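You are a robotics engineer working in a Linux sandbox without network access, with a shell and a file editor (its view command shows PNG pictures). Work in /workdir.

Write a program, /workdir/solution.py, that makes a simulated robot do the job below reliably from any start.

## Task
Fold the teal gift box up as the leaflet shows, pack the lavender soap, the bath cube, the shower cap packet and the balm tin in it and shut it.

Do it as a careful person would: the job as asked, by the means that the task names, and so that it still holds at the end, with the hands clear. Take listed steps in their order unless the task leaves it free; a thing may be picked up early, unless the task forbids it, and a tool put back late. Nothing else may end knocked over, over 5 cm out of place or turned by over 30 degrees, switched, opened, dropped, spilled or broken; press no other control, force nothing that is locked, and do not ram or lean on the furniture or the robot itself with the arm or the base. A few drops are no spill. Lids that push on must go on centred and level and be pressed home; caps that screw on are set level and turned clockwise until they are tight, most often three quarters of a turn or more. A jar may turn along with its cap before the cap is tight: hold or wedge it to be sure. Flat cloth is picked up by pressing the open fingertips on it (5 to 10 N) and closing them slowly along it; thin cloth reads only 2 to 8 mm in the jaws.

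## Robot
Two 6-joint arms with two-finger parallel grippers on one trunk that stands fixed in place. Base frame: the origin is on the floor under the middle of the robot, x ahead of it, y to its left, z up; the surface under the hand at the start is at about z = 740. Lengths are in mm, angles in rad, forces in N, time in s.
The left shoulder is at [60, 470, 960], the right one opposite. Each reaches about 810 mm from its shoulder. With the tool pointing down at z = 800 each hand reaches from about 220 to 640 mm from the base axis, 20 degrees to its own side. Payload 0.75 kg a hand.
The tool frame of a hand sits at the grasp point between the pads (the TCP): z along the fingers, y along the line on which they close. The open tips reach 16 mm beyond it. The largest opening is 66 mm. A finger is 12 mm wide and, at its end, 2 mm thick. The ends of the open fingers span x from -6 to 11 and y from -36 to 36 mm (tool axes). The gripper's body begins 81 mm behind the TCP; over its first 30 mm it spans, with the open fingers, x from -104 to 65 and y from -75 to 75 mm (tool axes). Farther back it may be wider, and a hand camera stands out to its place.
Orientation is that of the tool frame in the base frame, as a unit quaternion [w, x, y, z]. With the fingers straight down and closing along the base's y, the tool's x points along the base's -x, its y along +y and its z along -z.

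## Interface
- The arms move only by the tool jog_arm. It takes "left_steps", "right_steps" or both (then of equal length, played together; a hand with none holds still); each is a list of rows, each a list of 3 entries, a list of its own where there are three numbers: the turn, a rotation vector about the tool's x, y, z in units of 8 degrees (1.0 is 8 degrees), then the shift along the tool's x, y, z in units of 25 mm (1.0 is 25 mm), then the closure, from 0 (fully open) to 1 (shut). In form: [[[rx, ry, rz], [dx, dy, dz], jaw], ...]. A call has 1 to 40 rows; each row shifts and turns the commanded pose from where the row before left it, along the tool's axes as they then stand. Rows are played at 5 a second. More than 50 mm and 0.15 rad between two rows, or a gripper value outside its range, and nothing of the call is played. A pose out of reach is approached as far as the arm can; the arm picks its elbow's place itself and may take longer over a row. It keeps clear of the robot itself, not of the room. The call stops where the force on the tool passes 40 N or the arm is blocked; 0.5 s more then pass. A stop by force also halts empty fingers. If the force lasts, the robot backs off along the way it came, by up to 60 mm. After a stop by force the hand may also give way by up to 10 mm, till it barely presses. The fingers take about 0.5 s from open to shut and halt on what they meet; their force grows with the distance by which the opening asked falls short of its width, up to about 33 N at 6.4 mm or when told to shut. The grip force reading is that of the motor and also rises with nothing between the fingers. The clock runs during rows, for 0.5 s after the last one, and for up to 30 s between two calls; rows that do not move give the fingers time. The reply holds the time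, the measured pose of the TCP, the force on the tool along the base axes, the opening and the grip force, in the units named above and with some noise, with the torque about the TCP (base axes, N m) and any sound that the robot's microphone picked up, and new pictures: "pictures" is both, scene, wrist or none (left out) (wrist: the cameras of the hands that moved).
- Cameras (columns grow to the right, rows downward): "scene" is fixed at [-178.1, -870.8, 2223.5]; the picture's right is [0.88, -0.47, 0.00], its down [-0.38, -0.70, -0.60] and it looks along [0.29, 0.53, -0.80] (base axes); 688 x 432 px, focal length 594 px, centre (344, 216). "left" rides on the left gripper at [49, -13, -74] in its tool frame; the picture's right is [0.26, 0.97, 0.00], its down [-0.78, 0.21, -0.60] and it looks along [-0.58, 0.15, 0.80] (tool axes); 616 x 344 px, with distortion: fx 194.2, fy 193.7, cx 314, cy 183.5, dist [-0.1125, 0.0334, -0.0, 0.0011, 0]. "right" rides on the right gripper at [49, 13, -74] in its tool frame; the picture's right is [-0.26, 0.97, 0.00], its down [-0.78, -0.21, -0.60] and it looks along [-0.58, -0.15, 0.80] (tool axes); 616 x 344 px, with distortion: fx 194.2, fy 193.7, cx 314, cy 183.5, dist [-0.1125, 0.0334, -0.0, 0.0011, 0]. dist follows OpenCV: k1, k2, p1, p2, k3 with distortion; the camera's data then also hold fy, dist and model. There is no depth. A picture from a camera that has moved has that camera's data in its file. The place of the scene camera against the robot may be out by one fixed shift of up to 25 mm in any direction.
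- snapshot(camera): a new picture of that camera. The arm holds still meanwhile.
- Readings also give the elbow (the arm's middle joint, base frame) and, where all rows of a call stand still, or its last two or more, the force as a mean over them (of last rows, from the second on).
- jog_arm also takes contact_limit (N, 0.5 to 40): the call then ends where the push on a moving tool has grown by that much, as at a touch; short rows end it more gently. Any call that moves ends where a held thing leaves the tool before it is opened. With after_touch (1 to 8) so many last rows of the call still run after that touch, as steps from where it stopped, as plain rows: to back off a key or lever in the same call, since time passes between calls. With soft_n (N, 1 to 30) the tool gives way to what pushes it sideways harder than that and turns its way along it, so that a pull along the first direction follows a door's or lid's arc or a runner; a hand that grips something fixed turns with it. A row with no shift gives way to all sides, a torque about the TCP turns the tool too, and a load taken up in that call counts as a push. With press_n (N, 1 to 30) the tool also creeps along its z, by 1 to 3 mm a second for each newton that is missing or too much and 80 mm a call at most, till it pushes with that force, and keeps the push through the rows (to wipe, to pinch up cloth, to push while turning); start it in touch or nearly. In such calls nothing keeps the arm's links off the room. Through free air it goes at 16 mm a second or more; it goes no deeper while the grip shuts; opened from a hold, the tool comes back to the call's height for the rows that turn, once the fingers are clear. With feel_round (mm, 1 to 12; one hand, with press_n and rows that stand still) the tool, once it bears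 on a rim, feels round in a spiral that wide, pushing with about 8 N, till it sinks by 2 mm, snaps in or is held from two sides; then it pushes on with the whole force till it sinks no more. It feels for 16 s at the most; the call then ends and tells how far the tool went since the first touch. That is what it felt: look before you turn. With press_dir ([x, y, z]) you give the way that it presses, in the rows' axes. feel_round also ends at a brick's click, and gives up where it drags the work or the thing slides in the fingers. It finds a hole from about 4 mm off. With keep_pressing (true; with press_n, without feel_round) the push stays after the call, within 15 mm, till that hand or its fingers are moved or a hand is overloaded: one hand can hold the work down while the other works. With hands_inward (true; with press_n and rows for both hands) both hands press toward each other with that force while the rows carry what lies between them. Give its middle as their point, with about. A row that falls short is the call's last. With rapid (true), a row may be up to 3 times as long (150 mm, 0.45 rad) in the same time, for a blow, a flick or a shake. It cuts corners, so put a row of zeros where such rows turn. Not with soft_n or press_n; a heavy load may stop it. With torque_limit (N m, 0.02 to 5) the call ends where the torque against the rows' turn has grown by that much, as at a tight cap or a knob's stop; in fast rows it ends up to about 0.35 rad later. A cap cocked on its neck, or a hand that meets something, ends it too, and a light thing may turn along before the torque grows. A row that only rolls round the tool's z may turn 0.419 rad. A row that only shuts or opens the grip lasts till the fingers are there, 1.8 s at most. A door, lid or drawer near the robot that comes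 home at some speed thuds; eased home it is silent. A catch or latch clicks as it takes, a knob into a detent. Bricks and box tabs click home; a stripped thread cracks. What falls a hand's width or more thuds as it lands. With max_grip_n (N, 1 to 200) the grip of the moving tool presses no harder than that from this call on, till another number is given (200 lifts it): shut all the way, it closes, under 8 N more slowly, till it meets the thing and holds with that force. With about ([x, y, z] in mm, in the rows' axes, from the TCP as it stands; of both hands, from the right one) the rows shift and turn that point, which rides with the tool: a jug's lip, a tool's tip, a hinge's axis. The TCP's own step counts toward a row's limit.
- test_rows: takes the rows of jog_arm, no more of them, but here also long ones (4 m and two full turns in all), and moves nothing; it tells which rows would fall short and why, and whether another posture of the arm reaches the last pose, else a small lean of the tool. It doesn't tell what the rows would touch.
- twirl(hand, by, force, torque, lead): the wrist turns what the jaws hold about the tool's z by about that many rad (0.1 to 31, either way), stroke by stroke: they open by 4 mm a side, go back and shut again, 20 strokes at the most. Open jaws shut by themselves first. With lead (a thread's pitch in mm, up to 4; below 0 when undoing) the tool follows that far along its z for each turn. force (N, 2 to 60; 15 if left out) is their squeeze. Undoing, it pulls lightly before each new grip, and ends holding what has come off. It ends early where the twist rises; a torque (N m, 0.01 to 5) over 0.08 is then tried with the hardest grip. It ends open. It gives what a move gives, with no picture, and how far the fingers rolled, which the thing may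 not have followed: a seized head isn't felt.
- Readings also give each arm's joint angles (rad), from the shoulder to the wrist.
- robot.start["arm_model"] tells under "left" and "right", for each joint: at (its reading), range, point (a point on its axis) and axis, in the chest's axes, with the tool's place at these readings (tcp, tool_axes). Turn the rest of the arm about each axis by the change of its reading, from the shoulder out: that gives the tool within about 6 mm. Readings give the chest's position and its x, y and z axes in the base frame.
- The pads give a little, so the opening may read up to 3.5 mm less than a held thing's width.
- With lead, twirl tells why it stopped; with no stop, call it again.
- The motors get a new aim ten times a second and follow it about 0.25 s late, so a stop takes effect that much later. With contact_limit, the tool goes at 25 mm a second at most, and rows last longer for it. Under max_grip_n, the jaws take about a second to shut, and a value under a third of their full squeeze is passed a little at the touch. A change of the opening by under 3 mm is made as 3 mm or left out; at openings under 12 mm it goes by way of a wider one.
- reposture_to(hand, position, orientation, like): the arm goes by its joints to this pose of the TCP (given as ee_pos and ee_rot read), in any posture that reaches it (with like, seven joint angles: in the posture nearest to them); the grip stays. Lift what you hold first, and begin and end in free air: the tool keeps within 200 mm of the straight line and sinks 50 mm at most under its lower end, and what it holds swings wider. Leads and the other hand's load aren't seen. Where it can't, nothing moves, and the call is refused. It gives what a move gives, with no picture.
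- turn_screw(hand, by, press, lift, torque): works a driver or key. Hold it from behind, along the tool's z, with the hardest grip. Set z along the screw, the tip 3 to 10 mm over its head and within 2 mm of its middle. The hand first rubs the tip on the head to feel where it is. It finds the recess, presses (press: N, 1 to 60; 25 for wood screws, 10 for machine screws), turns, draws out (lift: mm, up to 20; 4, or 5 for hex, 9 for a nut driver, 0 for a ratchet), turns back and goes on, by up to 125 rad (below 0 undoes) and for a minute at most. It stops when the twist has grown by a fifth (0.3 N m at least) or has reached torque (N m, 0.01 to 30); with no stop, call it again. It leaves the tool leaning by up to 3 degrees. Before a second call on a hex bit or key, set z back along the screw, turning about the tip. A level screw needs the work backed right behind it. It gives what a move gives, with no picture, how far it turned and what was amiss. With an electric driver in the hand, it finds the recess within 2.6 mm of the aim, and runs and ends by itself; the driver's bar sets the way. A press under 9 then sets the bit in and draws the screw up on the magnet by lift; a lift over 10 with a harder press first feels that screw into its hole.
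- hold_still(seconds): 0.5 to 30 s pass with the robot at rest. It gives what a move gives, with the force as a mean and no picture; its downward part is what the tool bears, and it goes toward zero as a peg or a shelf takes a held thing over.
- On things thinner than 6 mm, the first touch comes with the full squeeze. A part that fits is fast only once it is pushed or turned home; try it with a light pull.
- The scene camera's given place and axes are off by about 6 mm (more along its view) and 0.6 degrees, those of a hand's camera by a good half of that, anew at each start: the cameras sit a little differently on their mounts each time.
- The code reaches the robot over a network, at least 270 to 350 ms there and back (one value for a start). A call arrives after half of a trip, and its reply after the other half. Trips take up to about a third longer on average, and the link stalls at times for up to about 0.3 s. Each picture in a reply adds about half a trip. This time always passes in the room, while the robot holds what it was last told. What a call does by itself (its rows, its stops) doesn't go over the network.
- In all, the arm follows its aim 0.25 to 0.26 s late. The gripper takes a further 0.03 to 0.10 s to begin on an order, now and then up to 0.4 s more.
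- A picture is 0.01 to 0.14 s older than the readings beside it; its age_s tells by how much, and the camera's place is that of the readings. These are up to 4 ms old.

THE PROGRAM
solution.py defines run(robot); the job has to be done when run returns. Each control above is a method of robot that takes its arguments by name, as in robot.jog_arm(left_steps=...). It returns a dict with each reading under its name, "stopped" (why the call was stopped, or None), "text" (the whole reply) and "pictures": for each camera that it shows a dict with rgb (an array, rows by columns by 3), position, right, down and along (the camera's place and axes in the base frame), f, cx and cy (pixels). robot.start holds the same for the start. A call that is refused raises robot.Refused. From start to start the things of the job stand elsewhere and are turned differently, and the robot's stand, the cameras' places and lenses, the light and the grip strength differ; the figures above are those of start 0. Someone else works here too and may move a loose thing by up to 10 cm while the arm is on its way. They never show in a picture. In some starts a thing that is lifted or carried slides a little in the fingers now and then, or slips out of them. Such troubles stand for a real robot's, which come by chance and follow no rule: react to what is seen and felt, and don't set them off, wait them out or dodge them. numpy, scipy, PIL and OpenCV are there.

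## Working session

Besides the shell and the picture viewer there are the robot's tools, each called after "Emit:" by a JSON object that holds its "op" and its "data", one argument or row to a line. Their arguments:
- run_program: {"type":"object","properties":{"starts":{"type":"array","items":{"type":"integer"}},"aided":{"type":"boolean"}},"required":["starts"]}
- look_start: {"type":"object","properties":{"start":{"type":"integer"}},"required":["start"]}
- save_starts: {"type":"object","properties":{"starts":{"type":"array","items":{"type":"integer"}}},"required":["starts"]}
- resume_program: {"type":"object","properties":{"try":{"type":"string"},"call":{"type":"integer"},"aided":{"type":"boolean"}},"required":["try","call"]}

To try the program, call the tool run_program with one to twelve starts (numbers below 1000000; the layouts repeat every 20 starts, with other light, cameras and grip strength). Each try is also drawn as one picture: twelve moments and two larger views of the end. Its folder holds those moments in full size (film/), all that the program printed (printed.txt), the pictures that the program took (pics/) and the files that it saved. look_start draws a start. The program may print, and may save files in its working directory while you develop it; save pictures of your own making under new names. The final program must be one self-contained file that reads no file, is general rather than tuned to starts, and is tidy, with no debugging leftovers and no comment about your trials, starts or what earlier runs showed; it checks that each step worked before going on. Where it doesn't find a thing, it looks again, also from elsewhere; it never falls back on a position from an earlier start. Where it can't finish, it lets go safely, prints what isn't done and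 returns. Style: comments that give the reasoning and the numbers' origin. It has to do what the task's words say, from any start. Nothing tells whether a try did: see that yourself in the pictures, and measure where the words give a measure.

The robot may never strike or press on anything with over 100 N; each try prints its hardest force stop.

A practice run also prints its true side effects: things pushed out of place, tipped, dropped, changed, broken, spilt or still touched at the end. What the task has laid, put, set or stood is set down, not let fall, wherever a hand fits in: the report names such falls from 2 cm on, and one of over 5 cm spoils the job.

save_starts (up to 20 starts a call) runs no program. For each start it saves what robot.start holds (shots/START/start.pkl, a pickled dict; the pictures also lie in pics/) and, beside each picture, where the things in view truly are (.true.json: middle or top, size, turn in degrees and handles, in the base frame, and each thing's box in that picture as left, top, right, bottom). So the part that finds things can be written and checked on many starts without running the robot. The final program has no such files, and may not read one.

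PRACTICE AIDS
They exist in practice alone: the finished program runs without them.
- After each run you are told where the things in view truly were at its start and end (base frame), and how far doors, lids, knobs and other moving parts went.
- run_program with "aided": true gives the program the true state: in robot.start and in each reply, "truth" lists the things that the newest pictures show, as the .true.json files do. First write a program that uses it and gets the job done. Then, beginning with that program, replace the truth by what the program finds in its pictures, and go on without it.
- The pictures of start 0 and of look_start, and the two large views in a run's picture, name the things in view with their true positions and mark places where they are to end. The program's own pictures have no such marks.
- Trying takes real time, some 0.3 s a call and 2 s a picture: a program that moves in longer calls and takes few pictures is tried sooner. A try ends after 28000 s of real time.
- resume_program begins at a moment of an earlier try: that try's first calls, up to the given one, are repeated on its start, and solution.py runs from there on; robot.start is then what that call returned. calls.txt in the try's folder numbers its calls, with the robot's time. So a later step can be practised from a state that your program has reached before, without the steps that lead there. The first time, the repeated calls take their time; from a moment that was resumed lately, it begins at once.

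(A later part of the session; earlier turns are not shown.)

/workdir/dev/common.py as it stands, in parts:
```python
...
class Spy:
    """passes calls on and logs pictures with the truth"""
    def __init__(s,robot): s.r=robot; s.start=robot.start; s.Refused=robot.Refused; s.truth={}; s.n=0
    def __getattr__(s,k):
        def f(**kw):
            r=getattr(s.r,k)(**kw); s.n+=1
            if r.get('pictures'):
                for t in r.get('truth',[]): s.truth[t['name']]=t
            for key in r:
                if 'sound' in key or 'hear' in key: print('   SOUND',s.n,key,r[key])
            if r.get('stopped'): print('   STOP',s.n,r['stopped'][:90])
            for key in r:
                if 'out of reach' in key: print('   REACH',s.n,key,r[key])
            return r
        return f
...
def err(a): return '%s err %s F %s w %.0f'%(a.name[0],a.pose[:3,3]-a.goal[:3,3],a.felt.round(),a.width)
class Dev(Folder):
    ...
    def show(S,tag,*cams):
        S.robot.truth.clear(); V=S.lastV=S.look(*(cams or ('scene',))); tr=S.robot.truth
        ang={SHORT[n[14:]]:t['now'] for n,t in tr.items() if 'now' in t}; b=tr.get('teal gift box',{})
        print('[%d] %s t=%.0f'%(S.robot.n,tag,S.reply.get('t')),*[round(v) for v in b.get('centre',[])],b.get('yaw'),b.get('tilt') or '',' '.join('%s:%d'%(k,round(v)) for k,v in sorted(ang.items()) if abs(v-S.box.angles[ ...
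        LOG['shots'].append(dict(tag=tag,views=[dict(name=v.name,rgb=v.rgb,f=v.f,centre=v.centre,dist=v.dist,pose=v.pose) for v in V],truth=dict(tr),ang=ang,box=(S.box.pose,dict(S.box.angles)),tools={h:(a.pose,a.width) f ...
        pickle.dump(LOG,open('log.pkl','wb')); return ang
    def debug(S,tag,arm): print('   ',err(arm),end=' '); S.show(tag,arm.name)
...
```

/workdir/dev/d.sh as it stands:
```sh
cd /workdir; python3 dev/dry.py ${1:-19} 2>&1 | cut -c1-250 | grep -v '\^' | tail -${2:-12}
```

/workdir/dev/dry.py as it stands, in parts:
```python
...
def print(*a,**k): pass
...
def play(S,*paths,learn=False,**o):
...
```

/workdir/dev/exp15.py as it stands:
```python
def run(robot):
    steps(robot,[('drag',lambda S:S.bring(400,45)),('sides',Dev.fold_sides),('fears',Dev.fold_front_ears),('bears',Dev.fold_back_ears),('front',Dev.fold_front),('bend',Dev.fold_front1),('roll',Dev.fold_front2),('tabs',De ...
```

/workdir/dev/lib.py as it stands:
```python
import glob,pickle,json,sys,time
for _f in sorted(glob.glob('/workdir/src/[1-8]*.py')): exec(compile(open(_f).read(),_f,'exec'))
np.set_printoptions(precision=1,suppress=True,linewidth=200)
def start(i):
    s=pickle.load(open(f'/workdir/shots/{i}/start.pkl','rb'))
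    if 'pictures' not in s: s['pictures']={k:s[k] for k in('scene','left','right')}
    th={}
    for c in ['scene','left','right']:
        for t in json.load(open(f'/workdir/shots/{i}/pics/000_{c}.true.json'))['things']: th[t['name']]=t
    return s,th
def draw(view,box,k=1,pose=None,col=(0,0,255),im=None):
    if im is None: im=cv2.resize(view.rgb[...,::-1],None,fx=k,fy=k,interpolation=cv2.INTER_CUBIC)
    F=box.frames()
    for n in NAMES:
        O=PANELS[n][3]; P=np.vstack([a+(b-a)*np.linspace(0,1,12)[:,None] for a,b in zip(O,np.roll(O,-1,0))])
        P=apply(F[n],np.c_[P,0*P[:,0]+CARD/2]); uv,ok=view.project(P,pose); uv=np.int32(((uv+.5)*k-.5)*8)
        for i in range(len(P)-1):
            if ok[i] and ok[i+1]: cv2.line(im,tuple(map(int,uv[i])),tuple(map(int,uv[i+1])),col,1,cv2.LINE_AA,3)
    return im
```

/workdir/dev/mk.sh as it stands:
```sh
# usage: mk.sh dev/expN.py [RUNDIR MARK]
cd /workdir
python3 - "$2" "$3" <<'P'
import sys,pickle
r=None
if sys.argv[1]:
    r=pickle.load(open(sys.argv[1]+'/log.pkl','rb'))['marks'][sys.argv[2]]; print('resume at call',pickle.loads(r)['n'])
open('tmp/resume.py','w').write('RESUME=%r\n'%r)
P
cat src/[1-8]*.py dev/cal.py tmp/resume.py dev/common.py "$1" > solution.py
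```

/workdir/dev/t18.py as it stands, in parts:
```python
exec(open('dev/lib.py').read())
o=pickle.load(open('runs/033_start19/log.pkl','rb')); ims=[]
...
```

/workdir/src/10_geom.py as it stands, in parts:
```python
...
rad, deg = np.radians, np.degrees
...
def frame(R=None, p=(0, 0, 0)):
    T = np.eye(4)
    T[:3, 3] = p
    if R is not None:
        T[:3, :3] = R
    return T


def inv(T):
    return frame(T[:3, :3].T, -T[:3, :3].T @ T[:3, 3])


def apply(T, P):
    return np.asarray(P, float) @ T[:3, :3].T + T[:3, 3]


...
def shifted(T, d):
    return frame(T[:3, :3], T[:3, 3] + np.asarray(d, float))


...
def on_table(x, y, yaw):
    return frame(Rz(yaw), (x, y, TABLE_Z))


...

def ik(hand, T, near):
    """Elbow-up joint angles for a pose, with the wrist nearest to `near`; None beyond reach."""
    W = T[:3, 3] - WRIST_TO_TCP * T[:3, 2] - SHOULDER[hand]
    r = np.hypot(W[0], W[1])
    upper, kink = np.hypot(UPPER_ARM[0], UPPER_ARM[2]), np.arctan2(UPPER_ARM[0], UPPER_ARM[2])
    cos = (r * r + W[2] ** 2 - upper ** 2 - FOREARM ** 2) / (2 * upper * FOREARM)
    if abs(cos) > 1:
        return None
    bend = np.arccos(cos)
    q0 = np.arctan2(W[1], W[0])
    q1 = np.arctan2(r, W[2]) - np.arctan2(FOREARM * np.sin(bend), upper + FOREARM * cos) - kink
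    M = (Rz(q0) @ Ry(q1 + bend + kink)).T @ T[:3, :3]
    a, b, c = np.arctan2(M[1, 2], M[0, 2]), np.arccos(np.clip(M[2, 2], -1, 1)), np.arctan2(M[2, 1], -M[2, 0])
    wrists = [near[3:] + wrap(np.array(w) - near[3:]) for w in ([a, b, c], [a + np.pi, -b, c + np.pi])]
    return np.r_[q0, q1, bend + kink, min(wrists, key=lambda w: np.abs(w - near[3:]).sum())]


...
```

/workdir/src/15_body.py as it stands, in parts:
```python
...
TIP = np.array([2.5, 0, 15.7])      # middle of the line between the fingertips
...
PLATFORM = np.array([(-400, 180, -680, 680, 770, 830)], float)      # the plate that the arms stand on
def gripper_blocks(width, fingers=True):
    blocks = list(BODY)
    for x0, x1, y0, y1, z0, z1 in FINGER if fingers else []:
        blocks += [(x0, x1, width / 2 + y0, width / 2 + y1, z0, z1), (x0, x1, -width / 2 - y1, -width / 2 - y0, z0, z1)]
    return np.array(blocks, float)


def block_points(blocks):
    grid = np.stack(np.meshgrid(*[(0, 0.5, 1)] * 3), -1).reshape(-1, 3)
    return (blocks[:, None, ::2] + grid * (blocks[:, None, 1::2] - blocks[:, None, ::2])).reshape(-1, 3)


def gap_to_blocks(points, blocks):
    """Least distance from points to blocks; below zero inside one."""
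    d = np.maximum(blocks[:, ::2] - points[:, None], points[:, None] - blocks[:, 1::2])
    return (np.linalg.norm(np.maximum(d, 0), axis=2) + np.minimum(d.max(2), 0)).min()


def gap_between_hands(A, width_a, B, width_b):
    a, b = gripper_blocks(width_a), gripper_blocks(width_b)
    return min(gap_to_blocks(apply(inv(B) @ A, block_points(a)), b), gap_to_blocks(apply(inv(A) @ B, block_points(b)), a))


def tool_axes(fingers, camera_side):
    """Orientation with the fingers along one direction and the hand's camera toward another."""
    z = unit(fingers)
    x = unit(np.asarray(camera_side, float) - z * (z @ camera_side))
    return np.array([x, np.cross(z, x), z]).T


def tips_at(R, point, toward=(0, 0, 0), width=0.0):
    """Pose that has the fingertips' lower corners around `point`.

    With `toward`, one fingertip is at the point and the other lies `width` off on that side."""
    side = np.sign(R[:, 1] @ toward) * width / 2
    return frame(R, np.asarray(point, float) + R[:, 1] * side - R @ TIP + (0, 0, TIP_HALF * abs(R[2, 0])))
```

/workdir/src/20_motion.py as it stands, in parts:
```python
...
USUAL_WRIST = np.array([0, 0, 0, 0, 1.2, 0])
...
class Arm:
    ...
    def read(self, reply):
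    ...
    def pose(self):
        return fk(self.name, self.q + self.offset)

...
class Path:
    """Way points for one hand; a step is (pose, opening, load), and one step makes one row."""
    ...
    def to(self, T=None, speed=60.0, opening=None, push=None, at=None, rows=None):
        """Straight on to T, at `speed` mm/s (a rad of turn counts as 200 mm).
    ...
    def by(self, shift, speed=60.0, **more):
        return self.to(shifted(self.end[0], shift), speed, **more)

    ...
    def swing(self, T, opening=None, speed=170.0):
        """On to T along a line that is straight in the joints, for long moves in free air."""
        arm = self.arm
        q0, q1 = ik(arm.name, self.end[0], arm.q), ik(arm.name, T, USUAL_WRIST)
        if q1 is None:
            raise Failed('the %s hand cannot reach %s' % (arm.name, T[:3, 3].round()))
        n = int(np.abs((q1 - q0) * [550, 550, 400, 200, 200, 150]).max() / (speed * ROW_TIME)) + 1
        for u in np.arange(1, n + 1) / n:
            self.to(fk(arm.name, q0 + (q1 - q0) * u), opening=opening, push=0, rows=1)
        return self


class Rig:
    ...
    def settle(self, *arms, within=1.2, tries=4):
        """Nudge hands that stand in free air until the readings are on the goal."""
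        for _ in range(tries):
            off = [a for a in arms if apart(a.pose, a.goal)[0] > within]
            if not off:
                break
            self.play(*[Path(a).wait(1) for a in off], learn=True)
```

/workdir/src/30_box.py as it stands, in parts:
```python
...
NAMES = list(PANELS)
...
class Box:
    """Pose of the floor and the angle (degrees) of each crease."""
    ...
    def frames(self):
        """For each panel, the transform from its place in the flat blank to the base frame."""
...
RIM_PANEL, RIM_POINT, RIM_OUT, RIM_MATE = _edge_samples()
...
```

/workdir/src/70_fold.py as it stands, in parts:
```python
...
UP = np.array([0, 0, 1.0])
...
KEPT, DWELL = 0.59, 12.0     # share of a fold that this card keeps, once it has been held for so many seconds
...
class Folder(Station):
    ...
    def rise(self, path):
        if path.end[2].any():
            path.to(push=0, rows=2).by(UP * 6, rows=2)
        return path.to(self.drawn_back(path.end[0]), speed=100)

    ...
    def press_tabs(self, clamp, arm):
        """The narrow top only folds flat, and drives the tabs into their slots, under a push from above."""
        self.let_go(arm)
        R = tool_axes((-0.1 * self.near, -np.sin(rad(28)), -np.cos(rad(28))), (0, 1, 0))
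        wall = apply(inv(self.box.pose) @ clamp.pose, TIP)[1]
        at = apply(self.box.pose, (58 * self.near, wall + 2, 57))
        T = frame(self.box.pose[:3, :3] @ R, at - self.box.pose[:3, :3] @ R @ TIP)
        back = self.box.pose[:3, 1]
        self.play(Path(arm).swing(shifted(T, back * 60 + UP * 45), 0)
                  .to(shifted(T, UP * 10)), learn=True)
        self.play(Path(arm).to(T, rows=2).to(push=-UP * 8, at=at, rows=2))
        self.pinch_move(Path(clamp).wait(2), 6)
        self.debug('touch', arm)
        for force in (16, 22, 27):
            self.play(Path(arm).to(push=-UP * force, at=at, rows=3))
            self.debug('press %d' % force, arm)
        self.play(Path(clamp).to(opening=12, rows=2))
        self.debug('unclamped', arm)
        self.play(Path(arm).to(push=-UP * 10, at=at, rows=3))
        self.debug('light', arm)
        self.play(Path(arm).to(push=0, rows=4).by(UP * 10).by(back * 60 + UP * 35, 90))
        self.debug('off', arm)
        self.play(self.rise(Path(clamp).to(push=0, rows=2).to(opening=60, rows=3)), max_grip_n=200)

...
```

Emit:
{"op": "resume_program", "data": {
  "try": "runs/033_start19",
  "call": 222,
  "aided": true
}}

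```text
start 19: the program ran to its end; ended at 670 s after 24 calls; force stops 0; side effects: none; picture: runs/034_start19/film.png
truly, at the start (base frame, mm): teal gift box middle [440.0, 63.0, 741.0], turned -177.0 degrees; lavender soap middle [318.0, 325.0, 751.0], turned -116.0 degrees; teal gift box inside top [440.0, 62.0, 742.0], turned -177.0 degrees; bath cube middle [569.0, -326.0, 752.0], turned -103.0 degrees; shower cap packet middle [528.0, -432.0, 749.0], turned -101.0 degrees; balm tin middle [582.0, 297.0, 750.0], turned -24.0 degrees; teal gift box right lid wing middle [340.0, -155.0, 741.0], turned to 0.0 degrees (shut 90.0, open 0.0); teal gift box wall top middle [432.0, 197.0, 741.0], turned to -0.0 degrees (shut 90.0, open 0.0); teal gift box right front ear middle [312.0, 162.0, 741.0], turned to -0.0 degrees (shut 90.0, open 0.0); teal gift box front wall middle [434.0, 168.0, 741.0], turned to -0.0 degrees (shut 90.0, open 0.0); teal gift box inner wall middle [430.0, 224.0, 741.0], turned to -0.0 degrees (shut 90.0, open 0.0); teal gift box lid middle [452.0, -145.0, 741.0], turned to 0.0 degrees (shut 90.0, open 0.0); teal gift box lid flap middle [458.0, -242.0, 741.0], turned to 0.0 degrees (shut 90.0, open 0.0); teal gift box right back ear middle [325.0, -49.0, 741.0], turned to 0.0 degrees (shut 90.0, open 0.0); teal gift box right side middle [318.0, 56.0, 741.0], turned to 0.0 degrees (shut 90.0, open 0.0); teal gift box back wall middle [446.0, -43.0, 741.0], turned to -0.0 degrees (shut 90.0, open 0.0)
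truly, at the end (base frame, mm): teal gift box middle [392.0, 35.0, 741.0], turned -179.0 degrees; lavender soap middle [318.0, 325.0, 751.0], turned -116.0 degrees; teal gift box inside top [392.0, 34.0, 742.0], turned -179.0 degrees; bath cube middle [569.0, -326.0, 752.0], turned -103.0 degrees; balm tin middle [582.0, 297.0, 750.0], turned -24.0 degrees; teal gift box left front ear middle [458.0, 115.0, 767.0], turned to 87.4 degrees (shut 90.0, open 0.0); teal gift box inner wall middle [390.0, 123.0, 795.0], turned to 78.6 degrees (shut 90.0, open 0.0); teal gift box right side middle [296.0, 33.0, 767.0], turned to 89.5 degrees (shut 90.0, open 0.0); teal gift box wall top middle [390.0, 147.0, 784.0], turned to 29.5 degrees (shut 90.0, open 0.0); teal gift box right front ear middle [323.0, 112.0, 767.0], turned to 87.8 degrees (shut 90.0, open 0.0); teal gift box front wall middle [390.0, 131.0, 762.0], turned to 52.0 degrees (shut 90.0, open 0.0); teal gift box left side middle [489.0, 37.0, 767.0], turned to 89.1 degrees (shut 90.0, open 0.0); teal gift box right back ear middle [325.0, -42.0, 767.0], turned to 93.5 degrees (shut 90.0, open 0.0); teal gift box back wall middle [394.0, -71.0, 741.0], turned to -0.0 degrees (shut 90.0, open 0.0); teal gift box left back ear middle [462.0, -40.0, 767.0], turned to 90.8 degrees (shut 90.0, open 0.0); teal gift box lid middle [397.0, -173.0, 741.0], turned to 0.0 degrees (shut 90.0, open 0.0)
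truly, parts that move: teal gift box right lid wing turns from 90 (shut) to 0 (open) degrees: 0 at the start, 0 to 0.3 on the way, 0.2 at the end; teal gift box wall top turns from 90 (shut) to 0 (open) degrees: -0 at the start, -0 to 54.6 on the way, 29.5 at the end; teal gift box right front ear turns from 90 (shut) to 0 (open) degrees: -0 at the start, -0 to 90.8 on the way, 87.8 at the end; teal gift box front wall turns from 90 (shut) to 0 (open) degrees: -0 at the start, -0 to 90.6 on the way, 52 at the end; teal gift box inner wall turns from 90 (shut) to 0 (open) degrees: -0 at the start, -0 to 142.9 on the way, 78.6 at the end; teal gift box lid turns from 90 (shut) to 0 (open) degrees: 0 at the start, -0.4 to 0 on the way, 0 at the end; teal gift box lid flap turns from 90 (shut) to 0 (open) degrees: 0 at the start, 0 to 0.3 on the way, 0.3 at the end; teal gift box right back ear turns from 90 (shut) to 0 (open) degrees: 0 at the start, 0 to 93.8 on the way, 93.5 at the end
    r err [-1.7 -6.1 -4.7] F [1. 0. 2.] w 0 [227] touch t=647 392 32 743 -179.0 1 back:-2 ear_f+:90 ear_f-:90 front:90 inner:125 side+:91 side-:91 top:55
    r err [ -4.8 -15.2 -20.5] F [-0.  2.  2.] w 0 [229] press 16 t=650 392 32 743 -179.0 1 back:-2 ear_f+:90 ear_f-:90 front:90 inner:125 side+:91 side-:91 top:55
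    r err [ -6.8 -23.7 -33.9] F [-1. -2.  3.] w 0 [231] press 22 t=652 392 32 743 -179.0 1 back:-2 ear_f+:90 ear_f-:90 front:90 inner:125 side+:91 side-:91 top:55
    r err [ -9.4 -31.  -44.8] F [2. 4. 2.] w 0 [233] press 27 t=654 392 32 743 -179.0 1 back:-2 ear_f+:90 ear_f-:90 front:90 inner:125 side+:91 side-:91 top:55
    r err [ -9.8 -31.9 -46.1] F [1. 2. 2.] w 0 [235] unclamped t=657 391 37 741 -178.0  ear_f+:90 ear_f-:90 front:90 inner:124 side+:91 side-:91 top:44
    r err [ -3.2 -11.1 -23.9] F [ 6. 11. -1.] w 0 [237] light t=660 391 37 741 -178.0  ear_f+:90 ear_f-:90 front:90 inner:124 side+:91 side-:91 top:44
    r err [ 1.3  0.6 -1. ] F [ 3.  6. -2.] w 0 [239] off t=664 391 37 741 -178.0  ear_f+:90 ear_f-:90 front:90 inner:124 side+:91 side-:91 top:44
[243] rolled t=667 392 35 741 -179.0  front:52 inner:79 side+:90 side-:89 top:30
== mark tabs call 244
```

```bash
cd /workdir; python3 - <<'E'
s=open('src/70_fold.py').read()
s=s.replace("(58 * self.near, wall + 2, 57))","(58 * self.near, wall - 1, 57))")
s=s.replace("self.play(Path(arm).to(T, rows=2).to(push=-UP * 8, at=at, rows=2))","self.settle(arm, within=0.8)\n        print(wall, err(arm))\n        self.play(Path(arm).to(shifted(T, -UP * 5), rows=4))\n        self.debug('landed', arm)\n        self.play(Path(arm).to(T, push=-UP * 8, at=at, rows=2))")
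open('src/70_fold.py','w').write(s)
E
sh dev/mk.sh dev/exp15.py runs/033_start19 roll
```

```text
resume at call 222
```

Emit:
{"op": "resume_program", "data": {
  "try": "runs/033_start19",
  "call": 222,
  "aided": true
}}

```text
start 19: the program ran to its end; ended at 679 s after 30 calls; force stops 0; side effects: none; picture: runs/035_start19/film.png
truly, at the start (base frame, mm): teal gift box middle [440.0, 63.0, 741.0], turned -177.0 degrees; lavender soap middle [318.0, 325.0, 751.0], turned -116.0 degrees; teal gift box inside top [440.0, 62.0, 742.0], turned -177.0 degrees; bath cube middle [569.0, -326.0, 752.0], turned -103.0 degrees; shower cap packet middle [528.0, -432.0, 749.0], turned -101.0 degrees; balm tin middle [582.0, 297.0, 750.0], turned -24.0 degrees; teal gift box right lid wing middle [340.0, -155.0, 741.0], turned to 0.0 degrees (shut 90.0, open 0.0); teal gift box wall top middle [432.0, 197.0, 741.0], turned to -0.0 degrees (shut 90.0, open 0.0); teal gift box right front ear middle [312.0, 162.0, 741.0], turned to -0.0 degrees (shut 90.0, open 0.0); teal gift box front wall middle [434.0, 168.0, 741.0], turned to -0.0 degrees (shut 90.0, open 0.0); teal gift box inner wall middle [430.0, 224.0, 741.0], turned to -0.0 degrees (shut 90.0, open 0.0); teal gift box lid middle [452.0, -145.0, 741.0], turned to 0.0 degrees (shut 90.0, open 0.0); teal gift box lid flap middle [458.0, -242.0, 741.0], turned to 0.0 degrees (shut 90.0, open 0.0); teal gift box right back ear middle [325.0, -49.0, 741.0], turned to 0.0 degrees (shut 90.0, open 0.0); teal gift box right side middle [318.0, 56.0, 741.0], turned to 0.0 degrees (shut 90.0, open 0.0); teal gift box back wall middle [446.0, -43.0, 741.0], turned to -0.0 degrees (shut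 90.0, open 0.0)
truly, at the end (base frame, mm): teal gift box middle [392.0, 36.0, 741.0], turned -179.0 degrees; lavender soap middle [318.0, 325.0, 751.0], turned -116.0 degrees; teal gift box inside top [392.0, 35.0, 742.0], turned -179.0 degrees; bath cube middle [569.0, -326.0, 752.0], turned -103.0 degrees; balm tin middle [582.0, 297.0, 750.0], turned -24.0 degrees; teal gift box left front ear middle [458.0, 116.0, 767.0], turned to 87.4 degrees (shut 90.0, open 0.0); teal gift box inner wall middle [390.0, 124.0, 795.0], turned to 78.6 degrees (shut 90.0, open 0.0); teal gift box right side middle [296.0, 35.0, 767.0], turned to 89.5 degrees (shut 90.0, open 0.0); teal gift box wall top middle [390.0, 148.0, 784.0], turned to 30.4 degrees (shut 90.0, open 0.0); teal gift box right front ear middle [324.0, 113.0, 767.0], turned to 87.8 degrees (shut 90.0, open 0.0); teal gift box front wall middle [390.0, 132.0, 762.0], turned to 52.0 degrees (shut 90.0, open 0.0); teal gift box left side middle [488.0, 38.0, 767.0], turned to 89.1 degrees (shut 90.0, open 0.0); teal gift box right back ear middle [325.0, -41.0, 767.0], turned to 93.5 degrees (shut 90.0, open 0.0); teal gift box back wall middle [394.0, -70.0, 741.0], turned to -0.0 degrees (shut 90.0, open 0.0); teal gift box left back ear middle [462.0, -40.0, 767.0], turned to 90.7 degrees (shut 90.0, open 0.0); teal gift box lid middle [395.0, -172.0, 741.0], turned to 0.0 degrees (shut 90.0, open 0.0)
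truly, parts that move: teal gift box right lid wing turns from 90 (shut) to 0 (open) degrees: 0 at the start, 0 to 0.3 on the way, 0.2 at the end; teal gift box wall top turns from 90 (shut) to 0 (open) degrees: -0 at the start, -0 to 56.3 on the way, 30.4 at the end; teal gift box right front ear turns from 90 (shut) to 0 (open) degrees: -0 at the start, -0 to 90 on the way, 87.8 at the end; teal gift box front wall turns from 90 (shut) to 0 (open) degrees: -0 at the start, -0 to 90.6 on the way, 52 at the end; teal gift box inner wall turns from 90 (shut) to 0 (open) degrees: -0 at the start, -0 to 129.9 on the way, 78.6 at the end; teal gift box lid turns from 90 (shut) to 0 (open) degrees: 0 at the start, -0.8 to 0 on the way, 0 at the end; teal gift box lid flap turns from 90 (shut) to 0 (open) degrees: 0 at the start, 0 to 0 on the way, 0 at the end; teal gift box right back ear turns from 90 (shut) to 0 (open) degrees: 0 at the start, 0 to 93.7 on the way, 93.5 at the end
-74.06963704626338 r err [-0.6  0.3  1. ] F [-3. -6. -2.] w 0
    r err [1.3 1.2 5.5] F [ 0. -2.  2.] w 0 [230] landed t=652 391 32 743 -179.0 2 back:-2 ear_f+:90 front:90 inner:125 side+:91 side-:91 top:54
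    r err [-0.3 -4.3 -2.4] F [0. 2. 5.] w 0 [233] touch t=656 391 33 742 -179.0 1 ear_f+:90 front:90 inner:124 side+:91 side-:91 top:55
    r err [ -3.6 -14.2 -20.9] F [2. 3. 2.] w 0 [235] press 16 t=658 391 33 742 -179.0 1 ear_f+:90 front:90 inner:123 side+:91 side-:91 top:56
    r err [ -6.9 -23.1 -34.5] F [1. 2. 3.] w 0 [237] press 22 t=661 391 33 742 -179.0 1 ear_f+:90 front:90 inner:123 side+:91 side-:91 top:56
    r err [ -9.9 -32.2 -47. ] F [1. 1. 2.] w 0 [239] press 27 t=663 391 33 742 -179.0 1 back:-2 front:90 inner:123 side+:91 side-:91 top:56
    r err [-10.2 -33.3 -48.6] F [-3. -4.  3.] w 0 [241] unclamped t=666 391 39 741 -178.0  front:90 inner:124 side+:91 side-:91 top:45
    r err [ -4.5 -12.9 -22.2] F [ 3.  7. -2.] w 0 [243] light t=668 391 39 741 -178.0  ear_f+:90 front:90 inner:124 side+:91 side-:91 top:45
    r err [ 1.  -0.2 -0.4] F [ 1.  1. -1.] w 0 [245] off t=672 391 39 741 -178.0  ear_f+:90 front:90 inner:123 side+:91 side-:91 top:45
[249] rolled t=676 392 36 741 -179.0  front:52 inner:79 side+:90 side-:89 top:30
== mark tabs call 250
```

```bash
cd /workdir; cat > dev/t19.py <<'E'
exec(open('dev/lib.py').read())
np.set_printoptions(precision=2)
B=on_table(391,50,np.pi)
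box=Box(B,{'front':90,'top':60,'inner':120,'side+':90,'side-':90,'ear_f+':90,'ear_f-':90,'ear_b+':90,'ear_b-':90}); F=box.frames()
Rc=tool_axes((0.21,0,-1),(1,0,0)); Tc=B@tips_at(Rc,(-66,-77,20))
for lean in (64,72):
 for az in (-30,-15,0,15,30,45):
  for x in (20,45):
    f=np.array([-np.sin(rad(az))*np.sin(rad(lean)),-np.cos(rad(az))*np.sin(rad(lean)),-np.cos(rad(lean))])
    R=tool_axes(f,(0,0,-1)); T=B@frame(R,np.array([x,-75,56])-R@(11,0,2))
    q=ik('right',T,USUAL_WRIST); c=min(gap_to_blocks(apply(inv(T)@F[n],RIM_POINT[RIM_PANEL==NAMES.index(n)]),gripper_blocks(10,False)) for n in NAMES if n!='top')
    print(lean,az,x,q,'card %.0f hands %.0f plat %.0f'%(c,gap_between_hands(T,10,Tc,7),gap_to_blocks(apply(T,block_points(gripper_blocks(10))),PLATFORM)))
E
python3 dev/t19.py
```

```text
64 -30 20 [ 0.84  1.34  0.49  1.18  1.18 -1.68] card 19 hands -13 plat 156
64 -30 45 [ 0.87  1.21  0.75  1.24  1.11 -1.8 ] card 30 hands -8 plat 132
64 -15 20 [ 0.87  1.1   0.99  1.4   0.84 -1.88] card 28 hands -11 plat 136
64 -15 45 [ 0.91  1.04  1.12  1.48  0.81 -1.97] card 15 hands 1 plat 111
64 0 20 [ 0.93  0.98  1.24 -1.41 -0.57  1.06] card 15 hands -2 plat 116
64 0 45 [ 0.97  0.94  1.33 -1.29 -0.56  0.96] card 15 hands 23 plat 91
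64 15 20 [ 1.01  0.93  1.37 -0.83 -0.36  0.66] card 12 hands 15 plat 90
64 15 45 [ 1.06  0.89  1.44 -0.67 -0.37  0.52] card -9 hands 39 plat 65
64 30 20 [ 1.1   0.91  1.4   0.18 -0.29 -0.15] card -8 hands 23 plat 70
64 30 45 [ 1.15  0.88  1.46  0.29 -0.33 -0.23] card -11 hands 43 plat 45
64 45 20 [ 1.19  0.94  1.34  1.06 -0.42 -0.83] card -12 hands 27 plat 55
64 45 45 [ 1.24  0.92  1.39  1.07 -0.47 -0.81] card -12 hands 49 plat 34
72 -30 20 [ 0.82  1.38  0.49  1.34  1.21 -1.79] card 9 hands -10 plat 159
72 -30 45 [ 0.85  1.26  0.75  1.4   1.15 -1.92] card 24 hands -5 plat 134
72 -15 20 [ 0.85  1.13  1.02  1.61  0.91 -2.07] card 20 hands -1 plat 136
72 -15 45 [ 0.89  1.08  1.14  1.69  0.89 -2.16] card 4 hands 1 plat 112
72 0 20 [ 0.92  1.02  1.27 -1.14 -0.69  0.8 ] card 5 hands 6 plat 116
72 0 45 [ 0.96  0.98  1.36 -1.04 -0.69  0.71] card 5 hands 24 plat 91
72 15 20 [ 1.01  0.96  1.41 -0.58 -0.55  0.41] card 5 hands 21 plat 89
72 15 45 [ 1.05  0.93  1.48 -0.47 -0.57  0.33] card -8 hands 41 plat 64
72 30 20 [ 1.11  0.94  1.44  0.11 -0.51 -0.08] card -5 hands 26 plat 48
72 30 45 [ 1.15  0.92  1.5   0.2  -0.54 -0.13] card -9 hands 46 plat 29
72 45 20 [ 1.2   0.97  1.38  0.78 -0.58 -0.55] card -9 hands 31 plat 23
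72 45 45 [ 1.25  0.95  1.43  0.82 -0.63 -0.56] card -8 hands 53 plat 18
```

```bash
cd /workdir; python3 - <<'E'
s=open('src/70_fold.py').read()
s=s.replace("R = tool_axes((-0.1 * self.near, -np.sin(rad(28)), -np.cos(rad(28))), (0, 1, 0))","R = tool_axes((0, -np.sin(rad(71)), -np.cos(rad(71))), (0, 0, -1))")
s=s.replace("(58 * self.near, wall - 1, 57))","(42 * self.near, wall + 1, 56))")
s=s.replace("@ self.box.pose[:3, :3] @ R @ TIP)","")
s=s.replace("at - self.box.pose[:3, :3] @ R @ TIP)","at - self.box.pose[:3, :3] @ R @ (11.5, 0, 0))")
s=s.replace("swing(shifted(T, back * 60 + UP * 45), 0)","swing(shifted(T, back * 60 + UP * 75), 10).to(shifted(T, back * 10 + UP * 45), 90)")
s=s.replace(".by(UP * 10).by(back * 60 + UP * 35, 90))",".by(UP * 40).by(back * 60 + UP * 35, 90))")
s=s.replace("""        self.settle(arm, within=0.8)
        print(wall, err(arm))
        self.play(Path(arm).to(shifted(T, -UP * 5), rows=4))
        self.debug('landed', arm)
""","")
open('src/70_fold.py','w').write(s)
s=open('src/20_motion.py').read()
s=s.replace("q0, q1 = ik(arm.name, self.end[0], arm.q), ik(arm.name, T, USUAL_WRIST)","q0, q1 = ik(arm.name, self.end[0], arm.q), ik(arm.name, T)")
open('src/20_motion.py','w').write(s)
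s=open('src/10_geom.py').read()
s=s.replace('''def ik(hand, T, near):
    """Elbow-up joint angles for a pose, with the wrist nearest to `near`; None beyond reach."""''','''def ik(hand, T, near=None):
    """Elbow-up joint angles for a pose, with the wrist bent the usual way or nearest to `near`; None beyond reach."""''')
s=s.replace('''    wrists = [near''','''    if near is None:
        return np.array([q0, q1, bend + kink, a, b, c])
    wrists = [near''')
open('src/10_geom.py','w').write(s)
E
sh dev/mk.sh dev/exp15.py; sh dev/d.sh 19 8; sh dev/mk.sh dev/exp15.py runs/033_start19 roll; sed -n '/def press_tabs/,/leaflet/p' src/70_fold.py
```

```text
drag plat 141  | table 54  | leaf 99  | reach 129  | joint 451  | q4 535  | card 53  | hands 77 
sides plat 22 lift_from_flat:950 | table 28  | leaf 32  | reach 26  | joint 94 lift_from_flat:950 | q4 429  | card 17 hold:900 ear_b- | hands 18 sweep:979
fears plat 55  | table 28  | leaf 42  | reach 32  | joint 288  | q4 520  | card 17 go_over:886 ear_b- | hands 39 
bears plat 43  | table 28  | leaf 57  | reach 24 go_over:886 | joint 244  | q4 494  | card 40  | hands 39 
front plat 88  | table 28  | leaf 116  | reach 95  | joint 332  | q4 492  | card 19 pinch_move:938 ear_f+ | hands 19 pinch_move:938
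bend plat 114  | table 23 lead:1034 | leaf 139  | reach 59  | joint 184  | q4 281  | card 5 lead:1034 side+ | hands 185 
roll plat 129  | table 24 pinch_move:938 | leaf 22 pinch_move:938 | reach 56  | joint 304  | q4 492  | card 17 pinch_move:938 inner | hands 56 
tabs plat 93  | table 25  | leaf 39  | reach 50  | joint 169  | q4 501  | card 5 press_tabs:1136 side+ | hands 20 press_tabs:1134
resume at call 222
    def press_tabs(self, clamp, arm):
        """The narrow top only folds flat, and drives the tabs into their slots, under a push from above."""
        self.let_go(arm)
        R = tool_axes((0, -np.sin(rad(71)), -np.cos(rad(71))), (0, 0, -1))
        wall = apply(inv(self.box.pose) @ clamp.pose, TIP)[1]
        at = apply(self.box.pose, (42 * self.near, wall + 1, 56))
        T = frame(self.box.pose[:3, :3] @ R, at - self.box.pose[:3, :3] @ R @ (11.5, 0, 0))
        back = self.box.pose[:3, 1]
        self.play(Path(arm).swing(shifted(T, back * 60 + UP * 75), 10).to(shifted(T, back * 10 + UP * 45), 90)
                  .to(shifted(T, UP * 10)), learn=True)
        self.play(Path(arm).to(T, push=-UP * 8, at=at, rows=2))
        self.pinch_move(Path(clamp).wait(2), 6)
        self.debug('touch', arm)
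        for force in (16, 22, 27):
            self.play(Path(arm).to(push=-UP * force, at=at, rows=3))
            self.debug('press %d' % force, arm)
        self.play(Path(clamp).to(opening=12, rows=2))
        self.debug('unclamped', arm)
        self.play(Path(arm).to(push=-UP * 10, at=at, rows=3))
        self.debug('light', arm)
        self.play(Path(arm).to(push=0, rows=4).by(UP * 40).by(back * 60 + UP * 35, 90))
        self.debug('off', arm)
        self.play(self.rise(Path(clamp).to(push=0, rows=2).to(opening=60, rows=3)), max_grip_n=200)

    # -- the leaflet's steps ----------------------------------------------------
```

Emit:
{"op": "resume_program", "data": {
  "try": "runs/033_start19",
  "call": 222,
  "aided": true
}}

```text
start 19: the program ran to its end; ended at 671 s after 24 calls; force stops 0; side effects: none; picture: runs/036_start19/film.png
truly, at the start (base frame, mm): teal gift box middle [440.0, 63.0, 741.0], turned -177.0 degrees; lavender soap middle [318.0, 325.0, 751.0], turned -116.0 degrees; teal gift box inside top [440.0, 62.0, 742.0], turned -177.0 degrees; bath cube middle [569.0, -326.0, 752.0], turned -103.0 degrees; shower cap packet middle [528.0, -432.0, 749.0], turned -101.0 degrees; balm tin middle [582.0, 297.0, 750.0], turned -24.0 degrees; teal gift box right lid wing middle [340.0, -155.0, 741.0], turned to 0.0 degrees (shut 90.0, open 0.0); teal gift box wall top middle [432.0, 197.0, 741.0], turned to -0.0 degrees (shut 90.0, open 0.0); teal gift box right front ear middle [312.0, 162.0, 741.0], turned to -0.0 degrees (shut 90.0, open 0.0); teal gift box front wall middle [434.0, 168.0, 741.0], turned to -0.0 degrees (shut 90.0, open 0.0); teal gift box inner wall middle [430.0, 224.0, 741.0],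 turned to -0.0 degrees (shut 90.0, open 0.0); teal gift box lid middle [452.0, -145.0, 741.0], turned to 0.0 degrees (shut 90.0, open 0.0); teal gift box lid flap middle [458.0, -242.0, 741.0], turned to 0.0 degrees (shut 90.0, open 0.0); teal gift box right back ear middle [325.0, -49.0, 741.0], turned to 0.0 degrees (shut 90.0, open 0.0); teal gift box right side middle [318.0, 56.0, 741.0], turned to 0.0 degrees (shut 90.0, open 0.0); teal gift box back wall middle [446.0, -43.0, 741.0], turned to -0.0 degrees (shut 90.0, open 0.0)
truly, at the end (base frame, mm): teal gift box middle [391.0, 35.0, 741.0], turned -179.0 degrees; lavender soap middle [318.0, 325.0, 751.0], turned -116.0 degrees; teal gift box inside top [391.0, 34.0, 742.0], turned -179.0 degrees; bath cube middle [569.0, -326.0, 752.0], turned -103.0 degrees; balm tin middle [582.0, 297.0, 750.0], turned -24.0 degrees; teal gift box wall top middle [390.0, 113.0, 794.0], turned to 74.8 degrees (shut 90.0, open 0.0); teal gift box inner wall middle [390.0, 110.0, 769.0], turned to 104.2 degrees (shut 90.0, open 0.0); teal gift box front wall middle [389.0, 115.0, 767.0], turned to 89.6 degrees (shut 90.0, open 0.0); teal gift box left side middle [487.0, 37.0, 767.0], turned to 90.4 degrees (shut 90.0, open 0.0); teal gift box right side middle [295.0, 34.0, 767.0], turned to 90.5 degrees (shut 90.0, open 0.0); teal gift box right front ear middle [323.0, 112.0, 766.0], turned to 89.6 degrees (shut 90.0, open 0.0); teal gift box right back ear middle [324.0, -41.0, 766.0], turned to 93.7 degrees (shut 90.0, open 0.0); teal gift box left back ear middle [460.0, -40.0, 767.0], turned to 90.9 degrees (shut 90.0, open 0.0); teal gift box back wall middle [393.0, -70.0, 741.0], turned to -0.0 degrees (shut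 90.0, open 0.0); teal gift box lid middle [394.0, -172.0, 741.0], turned to 0.0 degrees (shut 90.0, open 0.0); teal gift box right lid wing middle [282.0, -178.0, 741.0], turned to 0.2 degrees (shut 90.0, open 0.0)
truly, parts that move: teal gift box right lid wing turns from 90 (shut) to 0 (open) degrees: 0 at the start, 0 to 0.3 on the way, 0.2 at the end; teal gift box wall top turns from 90 (shut) to 0 (open) degrees: -0 at the start, -0 to 86 on the way, 74.8 at the end; teal gift box right front ear turns from 90 (shut) to 0 (open) degrees: -0 at the start, -0 to 90.1 on the way, 89.6 at the end; teal gift box front wall turns from 90 (shut) to 0 (open) degrees: -0 at the start, -0 to 90.6 on the way, 89.6 at the end; teal gift box inner wall turns from 90 (shut) to 0 (open) degrees: -0 at the start, -0 to 129.9 on the way, 104.2 at the end; teal gift box lid turns from 90 (shut) to 0 (open) degrees: 0 at the start, -1 to 0 on the way, 0 at the end; teal gift box lid flap turns from 90 (shut) to 0 (open) degrees: 0 at the start, 0 to 0 on the way, 0 at the end; teal gift box right back ear turns from 90 (shut) to 0 (open) degrees: 0 at the start, 0 to 93.7 on the way, 93.7 at the end
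    r err [-1.3 -2.1  1.8] F [2. 3. 9.] w 10 [227] touch t=646 392 32 743 -179.0 2 back:-2 ear_f+:90 ear_f-:90 front:90 inner:124 side+:91 side-:91 top:55
    r err [-1.9 -2.8  0.9] F [ 2.  4. 16.] w 10 [229] press 16 t=649 392 32 741 -178.0  ear_f+:90 front:90 inner:110 side+:91 side-:91 top:71
    r err [-2.2 -3.   0. ] F [ 3.  6. 25.] w 10 [231] press 22 t=652 392 32 742 -178.0 1 ear_f+:90 front:90 inner:96 side+:91 side-:91 top:84
    r err [-3.1 -3.3  0.2] F [ 4. 13. 29.] w 8 [233] press 27 t=654 392 32 741 -178.0  ear_f+:90 front:90 inner:96 side+:91 side-:91 top:84
    r err [-3.2 -3.6  0.2] F [ 4. 10. 30.] w 9 [235] unclamped t=657 392 32 741 -178.0  ear_f+:90 front:90 inner:94 side+:91 side-:91 top:86
    r err [-1.8 -1.2 -0.1] F [-2. -2. 12.] w 10 [237] light t=659 392 32 745 -178.0 3 back:-2 ear_f+:90 front:90 inner:94 side+:91 side-:90 top:86
    r err [-0.2  0.2 -1.3] F [-0.  1.  0.] w 10 [239] off t=664 391 35 741 -179.0  ear_f+:90 front:90 inner:104 side+:90 side-:90 top:75
[243] rolled t=668 391 35 741 -179.0  ear_f+:90 front:90 inner:104 side+:90 side-:90 top:75
== mark tabs call 244
```

```bash
cd /workdir; grep -i -c 'click' runs/036_start19/calls.txt; tail -26 runs/036_start19/calls.txt | cut -c1-220; ls runs/036_start19/film
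```

```text
0
221 632.0 s snapshot
222 634.2 s jog_arm
223 634.5 s snapshot
224 635.0 s snapshot
225 638.6 s jog_arm
226 642.9 s jog_arm
227 644.7 s jog_arm
228 646.5 s jog_arm
229 646.9 s snapshot
230 649.1 s jog_arm
231 649.4 s snapshot
232 651.6 s jog_arm
233 651.9 s snapshot
234 654.2 s jog_arm
235 654.6 s snapshot
236 656.8 s jog_arm
237 657.1 s snapshot
238 659.3 s jog_arm
239 659.6 s snapshot
240 663.6 s jog_arm
241 664.0 s snapshot
242 667.6 s jog_arm
243 667.9 s snapshot
244 668.4 s snapshot
245 668.9 s snapshot
246 670.5 s hold_still
00_632s.png
01_632s.png
02_668s.png
03_668s.png
04_668s.png
05_668s.png
06_668s.png
07_668s.png
08_668s.png
09_668s.png
10_671s.png
11_671s.png
```

```bash
cd /workdir; cat > dev/t18.py <<'E'
exec(open('dev/lib.py').read())
o=pickle.load(open('runs/036_start19/log.pkl','rb')); ims=[]
for i in (2,3,6):
    print(o['shots'][i]['tag'],o['shots'][i]['ang'])
    v=o['shots'][i]['views'][0]; im=v['rgb'][...,::-1][20:170,60:460].astype(float)
    im=(np.clip(im/90,0,1)**.6*255).astype('u1'); ims.append(cv2.resize(im,None,fx=2.5,fy=2.5,interpolation=cv2.INTER_CUBIC))
cv2.imwrite('tmp/v.png',np.vstack(ims))
E
python3 dev/t18.py
```

```text
press 22 {'top': 83.9, 'ear_f+': 90.0, 'inner': 96.5, 'front': 90.4, 'side-': 91.2, 'side+': 91.2, 'ear_b-': 91.0, 'ear_b+': 93.7, 'back': -0.9, 'lid': -0.0, 'wing-': 0.6}
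press 27 {'top': 84.3, 'ear_f+': 90.0, 'inner': 96.2, 'front': 90.5, 'side-': 91.2, 'side+': 91.2, 'ear_b-': 91.0, 'ear_b+': 93.7, 'back': 0.0, 'wing-': 0.6, 'lid': -0.0}
off {'inner': 104.2, 'front': 89.6, 'top': 74.8, 'side-': 90.4, 'side+': 90.5, 'ear_f+': 89.6, 'ear_b+': 93.7, 'ear_b-': 90.9, 'back': -0.0, 'lid': 0.0, 'wing+': 0.2}
```

View /workdir/tmp/v.png

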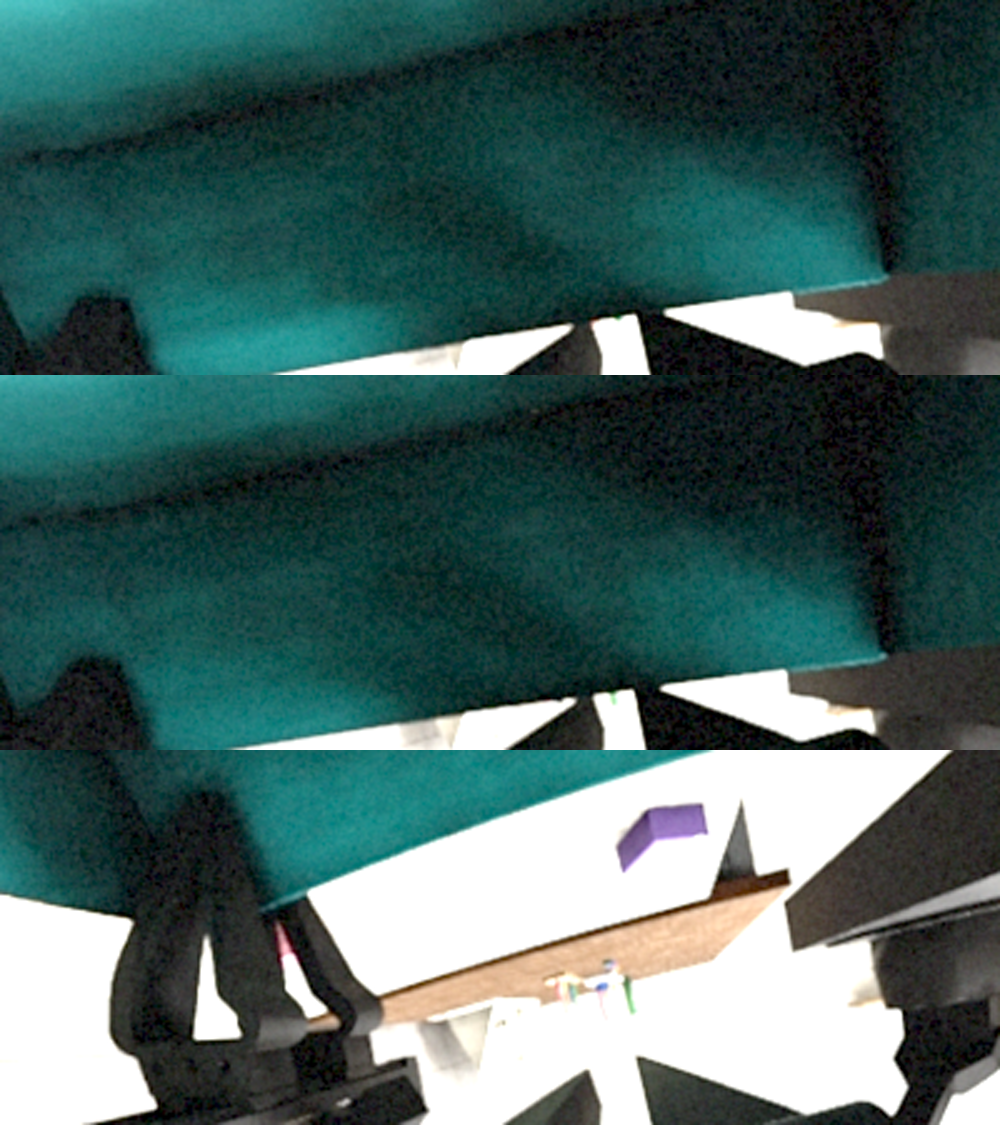

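```bash
cd /workdir
python3 - <<'E'
s=open('dev/common.py').read()
s=s.replace("""            for key in r:
                if 'sound' in key or 'hear' in key: print('   SOUND',s.n,key,r[key])
""","""            for key in r:
                if key not in s.start and key not in s.keys and key not in('stopped','text','pictures','truth'): s.keys.add(key); print('   KEY',s.n,key,str(r[key])[:80])
            for line in r.get('text','').split('\\n'):
                if 'click' in line or 'thud' in line or 'sound' in line: print('   SOUND',s.n,line[:100])
""").replace("s.truth={}; s.n=0","s.truth={}; s.n=0; s.keys=set()")
open('dev/common.py','w').write(s)
s=open('src/70_fold.py').read()
s=s.replace("""        self.play(Path(clamp).to(opening=12, rows=2))
        self.debug('unclamped', arm)
        self.play(Path(arm).to(push=-UP * 10, at=at, rows=3))
        self.debug('light', arm)
""","""        self.play(Path(clamp).to(opening=24, rows=2), max_grip_n=200)
        self.play(self.rise(Path(clamp)))
        self.debug('unclamped', arm)
        self.robot.hold_still(seconds=DWELL)
        self.debug('dwelt', arm)
""").replace("""        self.play(self.rise(Path(clamp).to(push=0, rows=2).to(opening=60, rows=3)), max_grip_n=200)
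""","""        for _ in range(3):
            self.robot.hold_still(seconds=30)
            self.show('later')
""").replace("for force in (16, 22, 27):","for force in (16, 22, 25):")
open('src/70_fold.py','w').write(s)
E
sh dev/mk.sh dev/exp15.py runs/033_start19 roll
```

```text
resume at call 222
```

Emit:
{"op": "resume_program", "data": {
  "try": "runs/033_start19",
  "call": 222,
  "aided": true
}}

```text
start 19: the program ran to its end; ended at 775 s after 30 calls; force stops 0; side effects: none; picture: runs/037_start19/film.png
truly, at the start (base frame, mm): teal gift box middle [440.0, 63.0, 741.0], turned -177.0 degrees; lavender soap middle [318.0, 325.0, 751.0], turned -116.0 degrees; teal gift box inside top [440.0, 62.0, 742.0], turned -177.0 degrees; bath cube middle [569.0, -326.0, 752.0], turned -103.0 degrees; shower cap packet middle [528.0, -432.0, 749.0], turned -101.0 degrees; balm tin middle [582.0, 297.0, 750.0], turned -24.0 degrees; teal gift box right lid wing middle [340.0, -155.0, 741.0], turned to 0.0 degrees (shut 90.0, open 0.0); teal gift box wall top middle [432.0, 197.0, 741.0], turned to -0.0 degrees (shut 90.0, open 0.0); teal gift box right front ear middle [312.0, 162.0, 741.0], turned to -0.0 degrees (shut 90.0, open 0.0); teal gift box front wall middle [434.0, 168.0, 741.0], turned to -0.0 degrees (shut 90.0, open 0.0); teal gift box inner wall middle [430.0, 224.0, 741.0], turned to -0.0 degrees (shut 90.0, open 0.0); teal gift box lid middle [452.0, -145.0, 741.0], turned to 0.0 degrees (shut 90.0, open 0.0); teal gift box lid flap middle [458.0, -242.0, 741.0], turned to 0.0 degrees (shut 90.0, open 0.0); teal gift box right back ear middle [325.0, -49.0, 741.0], turned to 0.0 degrees (shut 90.0, open 0.0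); teal gift box right side middle [318.0, 56.0, 741.0], turned to 0.0 degrees (shut 90.0, open 0.0); teal gift box back wall middle [446.0, -43.0, 741.0], turned to -0.0 degrees (shut 90.0, open 0.0)
truly, at the end (base frame, mm): teal gift box middle [391.0, 33.0, 741.0], turned -179.0 degrees; lavender soap middle [318.0, 325.0, 751.0], turned -116.0 degrees; teal gift box inside top [391.0, 32.0, 742.0], turned -179.0 degrees; bath cube middle [569.0, -326.0, 752.0], turned -103.0 degrees; shower cap packet middle [528.0, -432.0, 749.0], turned -101.0 degrees; balm tin middle [582.0, 297.0, 750.0], turned -24.0 degrees; teal gift box left front ear middle [456.0, 113.0, 767.0], turned to 87.5 degrees (shut 90.0, open 0.0); teal gift box inner wall middle [389.0, 120.0, 792.0], turned to 73.3 degrees (shut 90.0, open 0.0); teal gift box wall top middle [388.0, 145.0, 784.0], turned to 42.1 degrees (shut 90.0, open 0.0); teal gift box front wall middle [389.0, 129.0, 762.0], turned to 52.1 degrees (shut 90.0, open 0.0); teal gift box left side middle [487.0, 36.0, 767.0], turned to 89.3 degrees (shut 90.0, open 0.0); teal gift box right side middle [295.0, 31.0, 767.0], turned to 89.7 degrees (shut 90.0, open 0.0); teal gift box right front ear middle [322.0, 110.0, 767.0], turned to 87.8 degrees (shut 90.0, open 0.0); teal gift box right back ear middle [324.0, -43.0, 767.0], turned to 93.6 degrees (shut 90.0, open 0.0); teal gift box left back ear middle [461.0, -42.0, 767.0], turned to 90.9 degrees (shut 90.0, open 0.0); teal gift box back wall middle [393.0, -72.0, 741.0], turned to -0.3 degrees (shut 90.0, open 0.0)
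truly, parts that move: teal gift box right lid wing turns from 90 (shut) to 0 (open) degrees: 0 at the start, 0 to 0.5 on the way, 0.5 at the end; teal gift box wall top turns from 90 (shut) to 0 (open) degrees: -0 at the start, -0 to 82.1 on the way, 42.1 at the end; teal gift box right front ear turns from 90 (shut) to 0 (open) degrees: -0 at the start, -0 to 90.9 on the way, 87.8 at the end; teal gift box front wall turns from 90 (shut) to 0 (open) degrees: -0 at the start, -0 to 90.6 on the way, 52.1 at the end; teal gift box inner wall turns from 90 (shut) to 0 (open) degrees: -0 at the start, -0 to 129.9 on the way, 73.3 at the end; teal gift box lid turns from 90 (shut) to 0 (open) degrees: 0 at the start, -0.6 to 0.3 on the way, 0.3 at the end; teal gift box lid flap turns from 90 (shut) to 0 (open) degrees: 0 at the start, 0 to 0 on the way, 0 at the end; teal gift box right back ear turns from 90 (shut) to 0 (open) degrees: 0 at the start, 0 to 93.7 on the way, 93.6 at the end
   KEY 1 taken 
   KEY 223 right joints allow a turn about the tool's z of [4.712, -1.396]
    r err [ 0.6 -2.4  1.6] F [4. 4. 9.] w 10 [227] touch t=646 392 32 743 -179.0 1 back:-2 ear_f+:90 ear_f-:90 front:90 inner:124 side+:91 side-:91 top:55
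    r err [-0.1 -3.4  0.2] F [ 4.  7. 16.] w 10 [229] press 16 t=650 392 32 741 -179.0  ear_f+:90 front:90 inner:102 side+:91 side-:91 top:79
    r err [-1.  -3.6  0.4] F [ 4. 11. 23.] w 9 [231] press 22 t=652 392 32 741 -179.0  ear_f+:90 front:90 inner:99 side+:91 side-:91 top:82
    r err [-1.2 -3.6  0.3] F [ 7. 14. 25.] w 9 [233] press 25 t=655 392 32 741 -178.0  ear_f+:90 front:90 inner:98 side+:91 side-:91 top:82
    r err [-1.5 -4.1  0.3] F [ 6. 10. 26.] w 9 [236] unclamped t=659 392 32 741 -178.0  ear_f+:91 front:91 inner:97 side+:91 side-:91 top:82
   KEY 237 left_mean force [6.55, -4.5, -0.03]
   KEY 237 right_mean force [3.43, 7.58, 28.29]
    r err [-1.5 -4.1  0.3] F [ 6. 10. 26.] w 9 [238] dwelt t=659 392 31 741 -178.0  ear_f+:91 front:90 inner:97 side+:91 side-:91 top:82
    r err [ 0.1 -0.  -1.8] F [ 1.  1. -1.] w 10 [240] off t=677 391 33 741 -179.0  front:52 inner:73 side+:90 side-:89 top:42
[242] later t=677 391 33 741 -179.0  front:52 inner:73 side+:90 side-:89 top:42
[244] later t=677 391 33 741 -179.0  front:52 inner:73 side+:90 side-:89 top:42
[246] later t=677 391 33 741 -179.0  front:52 inner:73 side+:90 side-:89 top:42
[249] rolled t=677 391 33 741 -179.0  front:52 inner:73 side+:90 side-:89 top:42
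== mark tabs call 250
```

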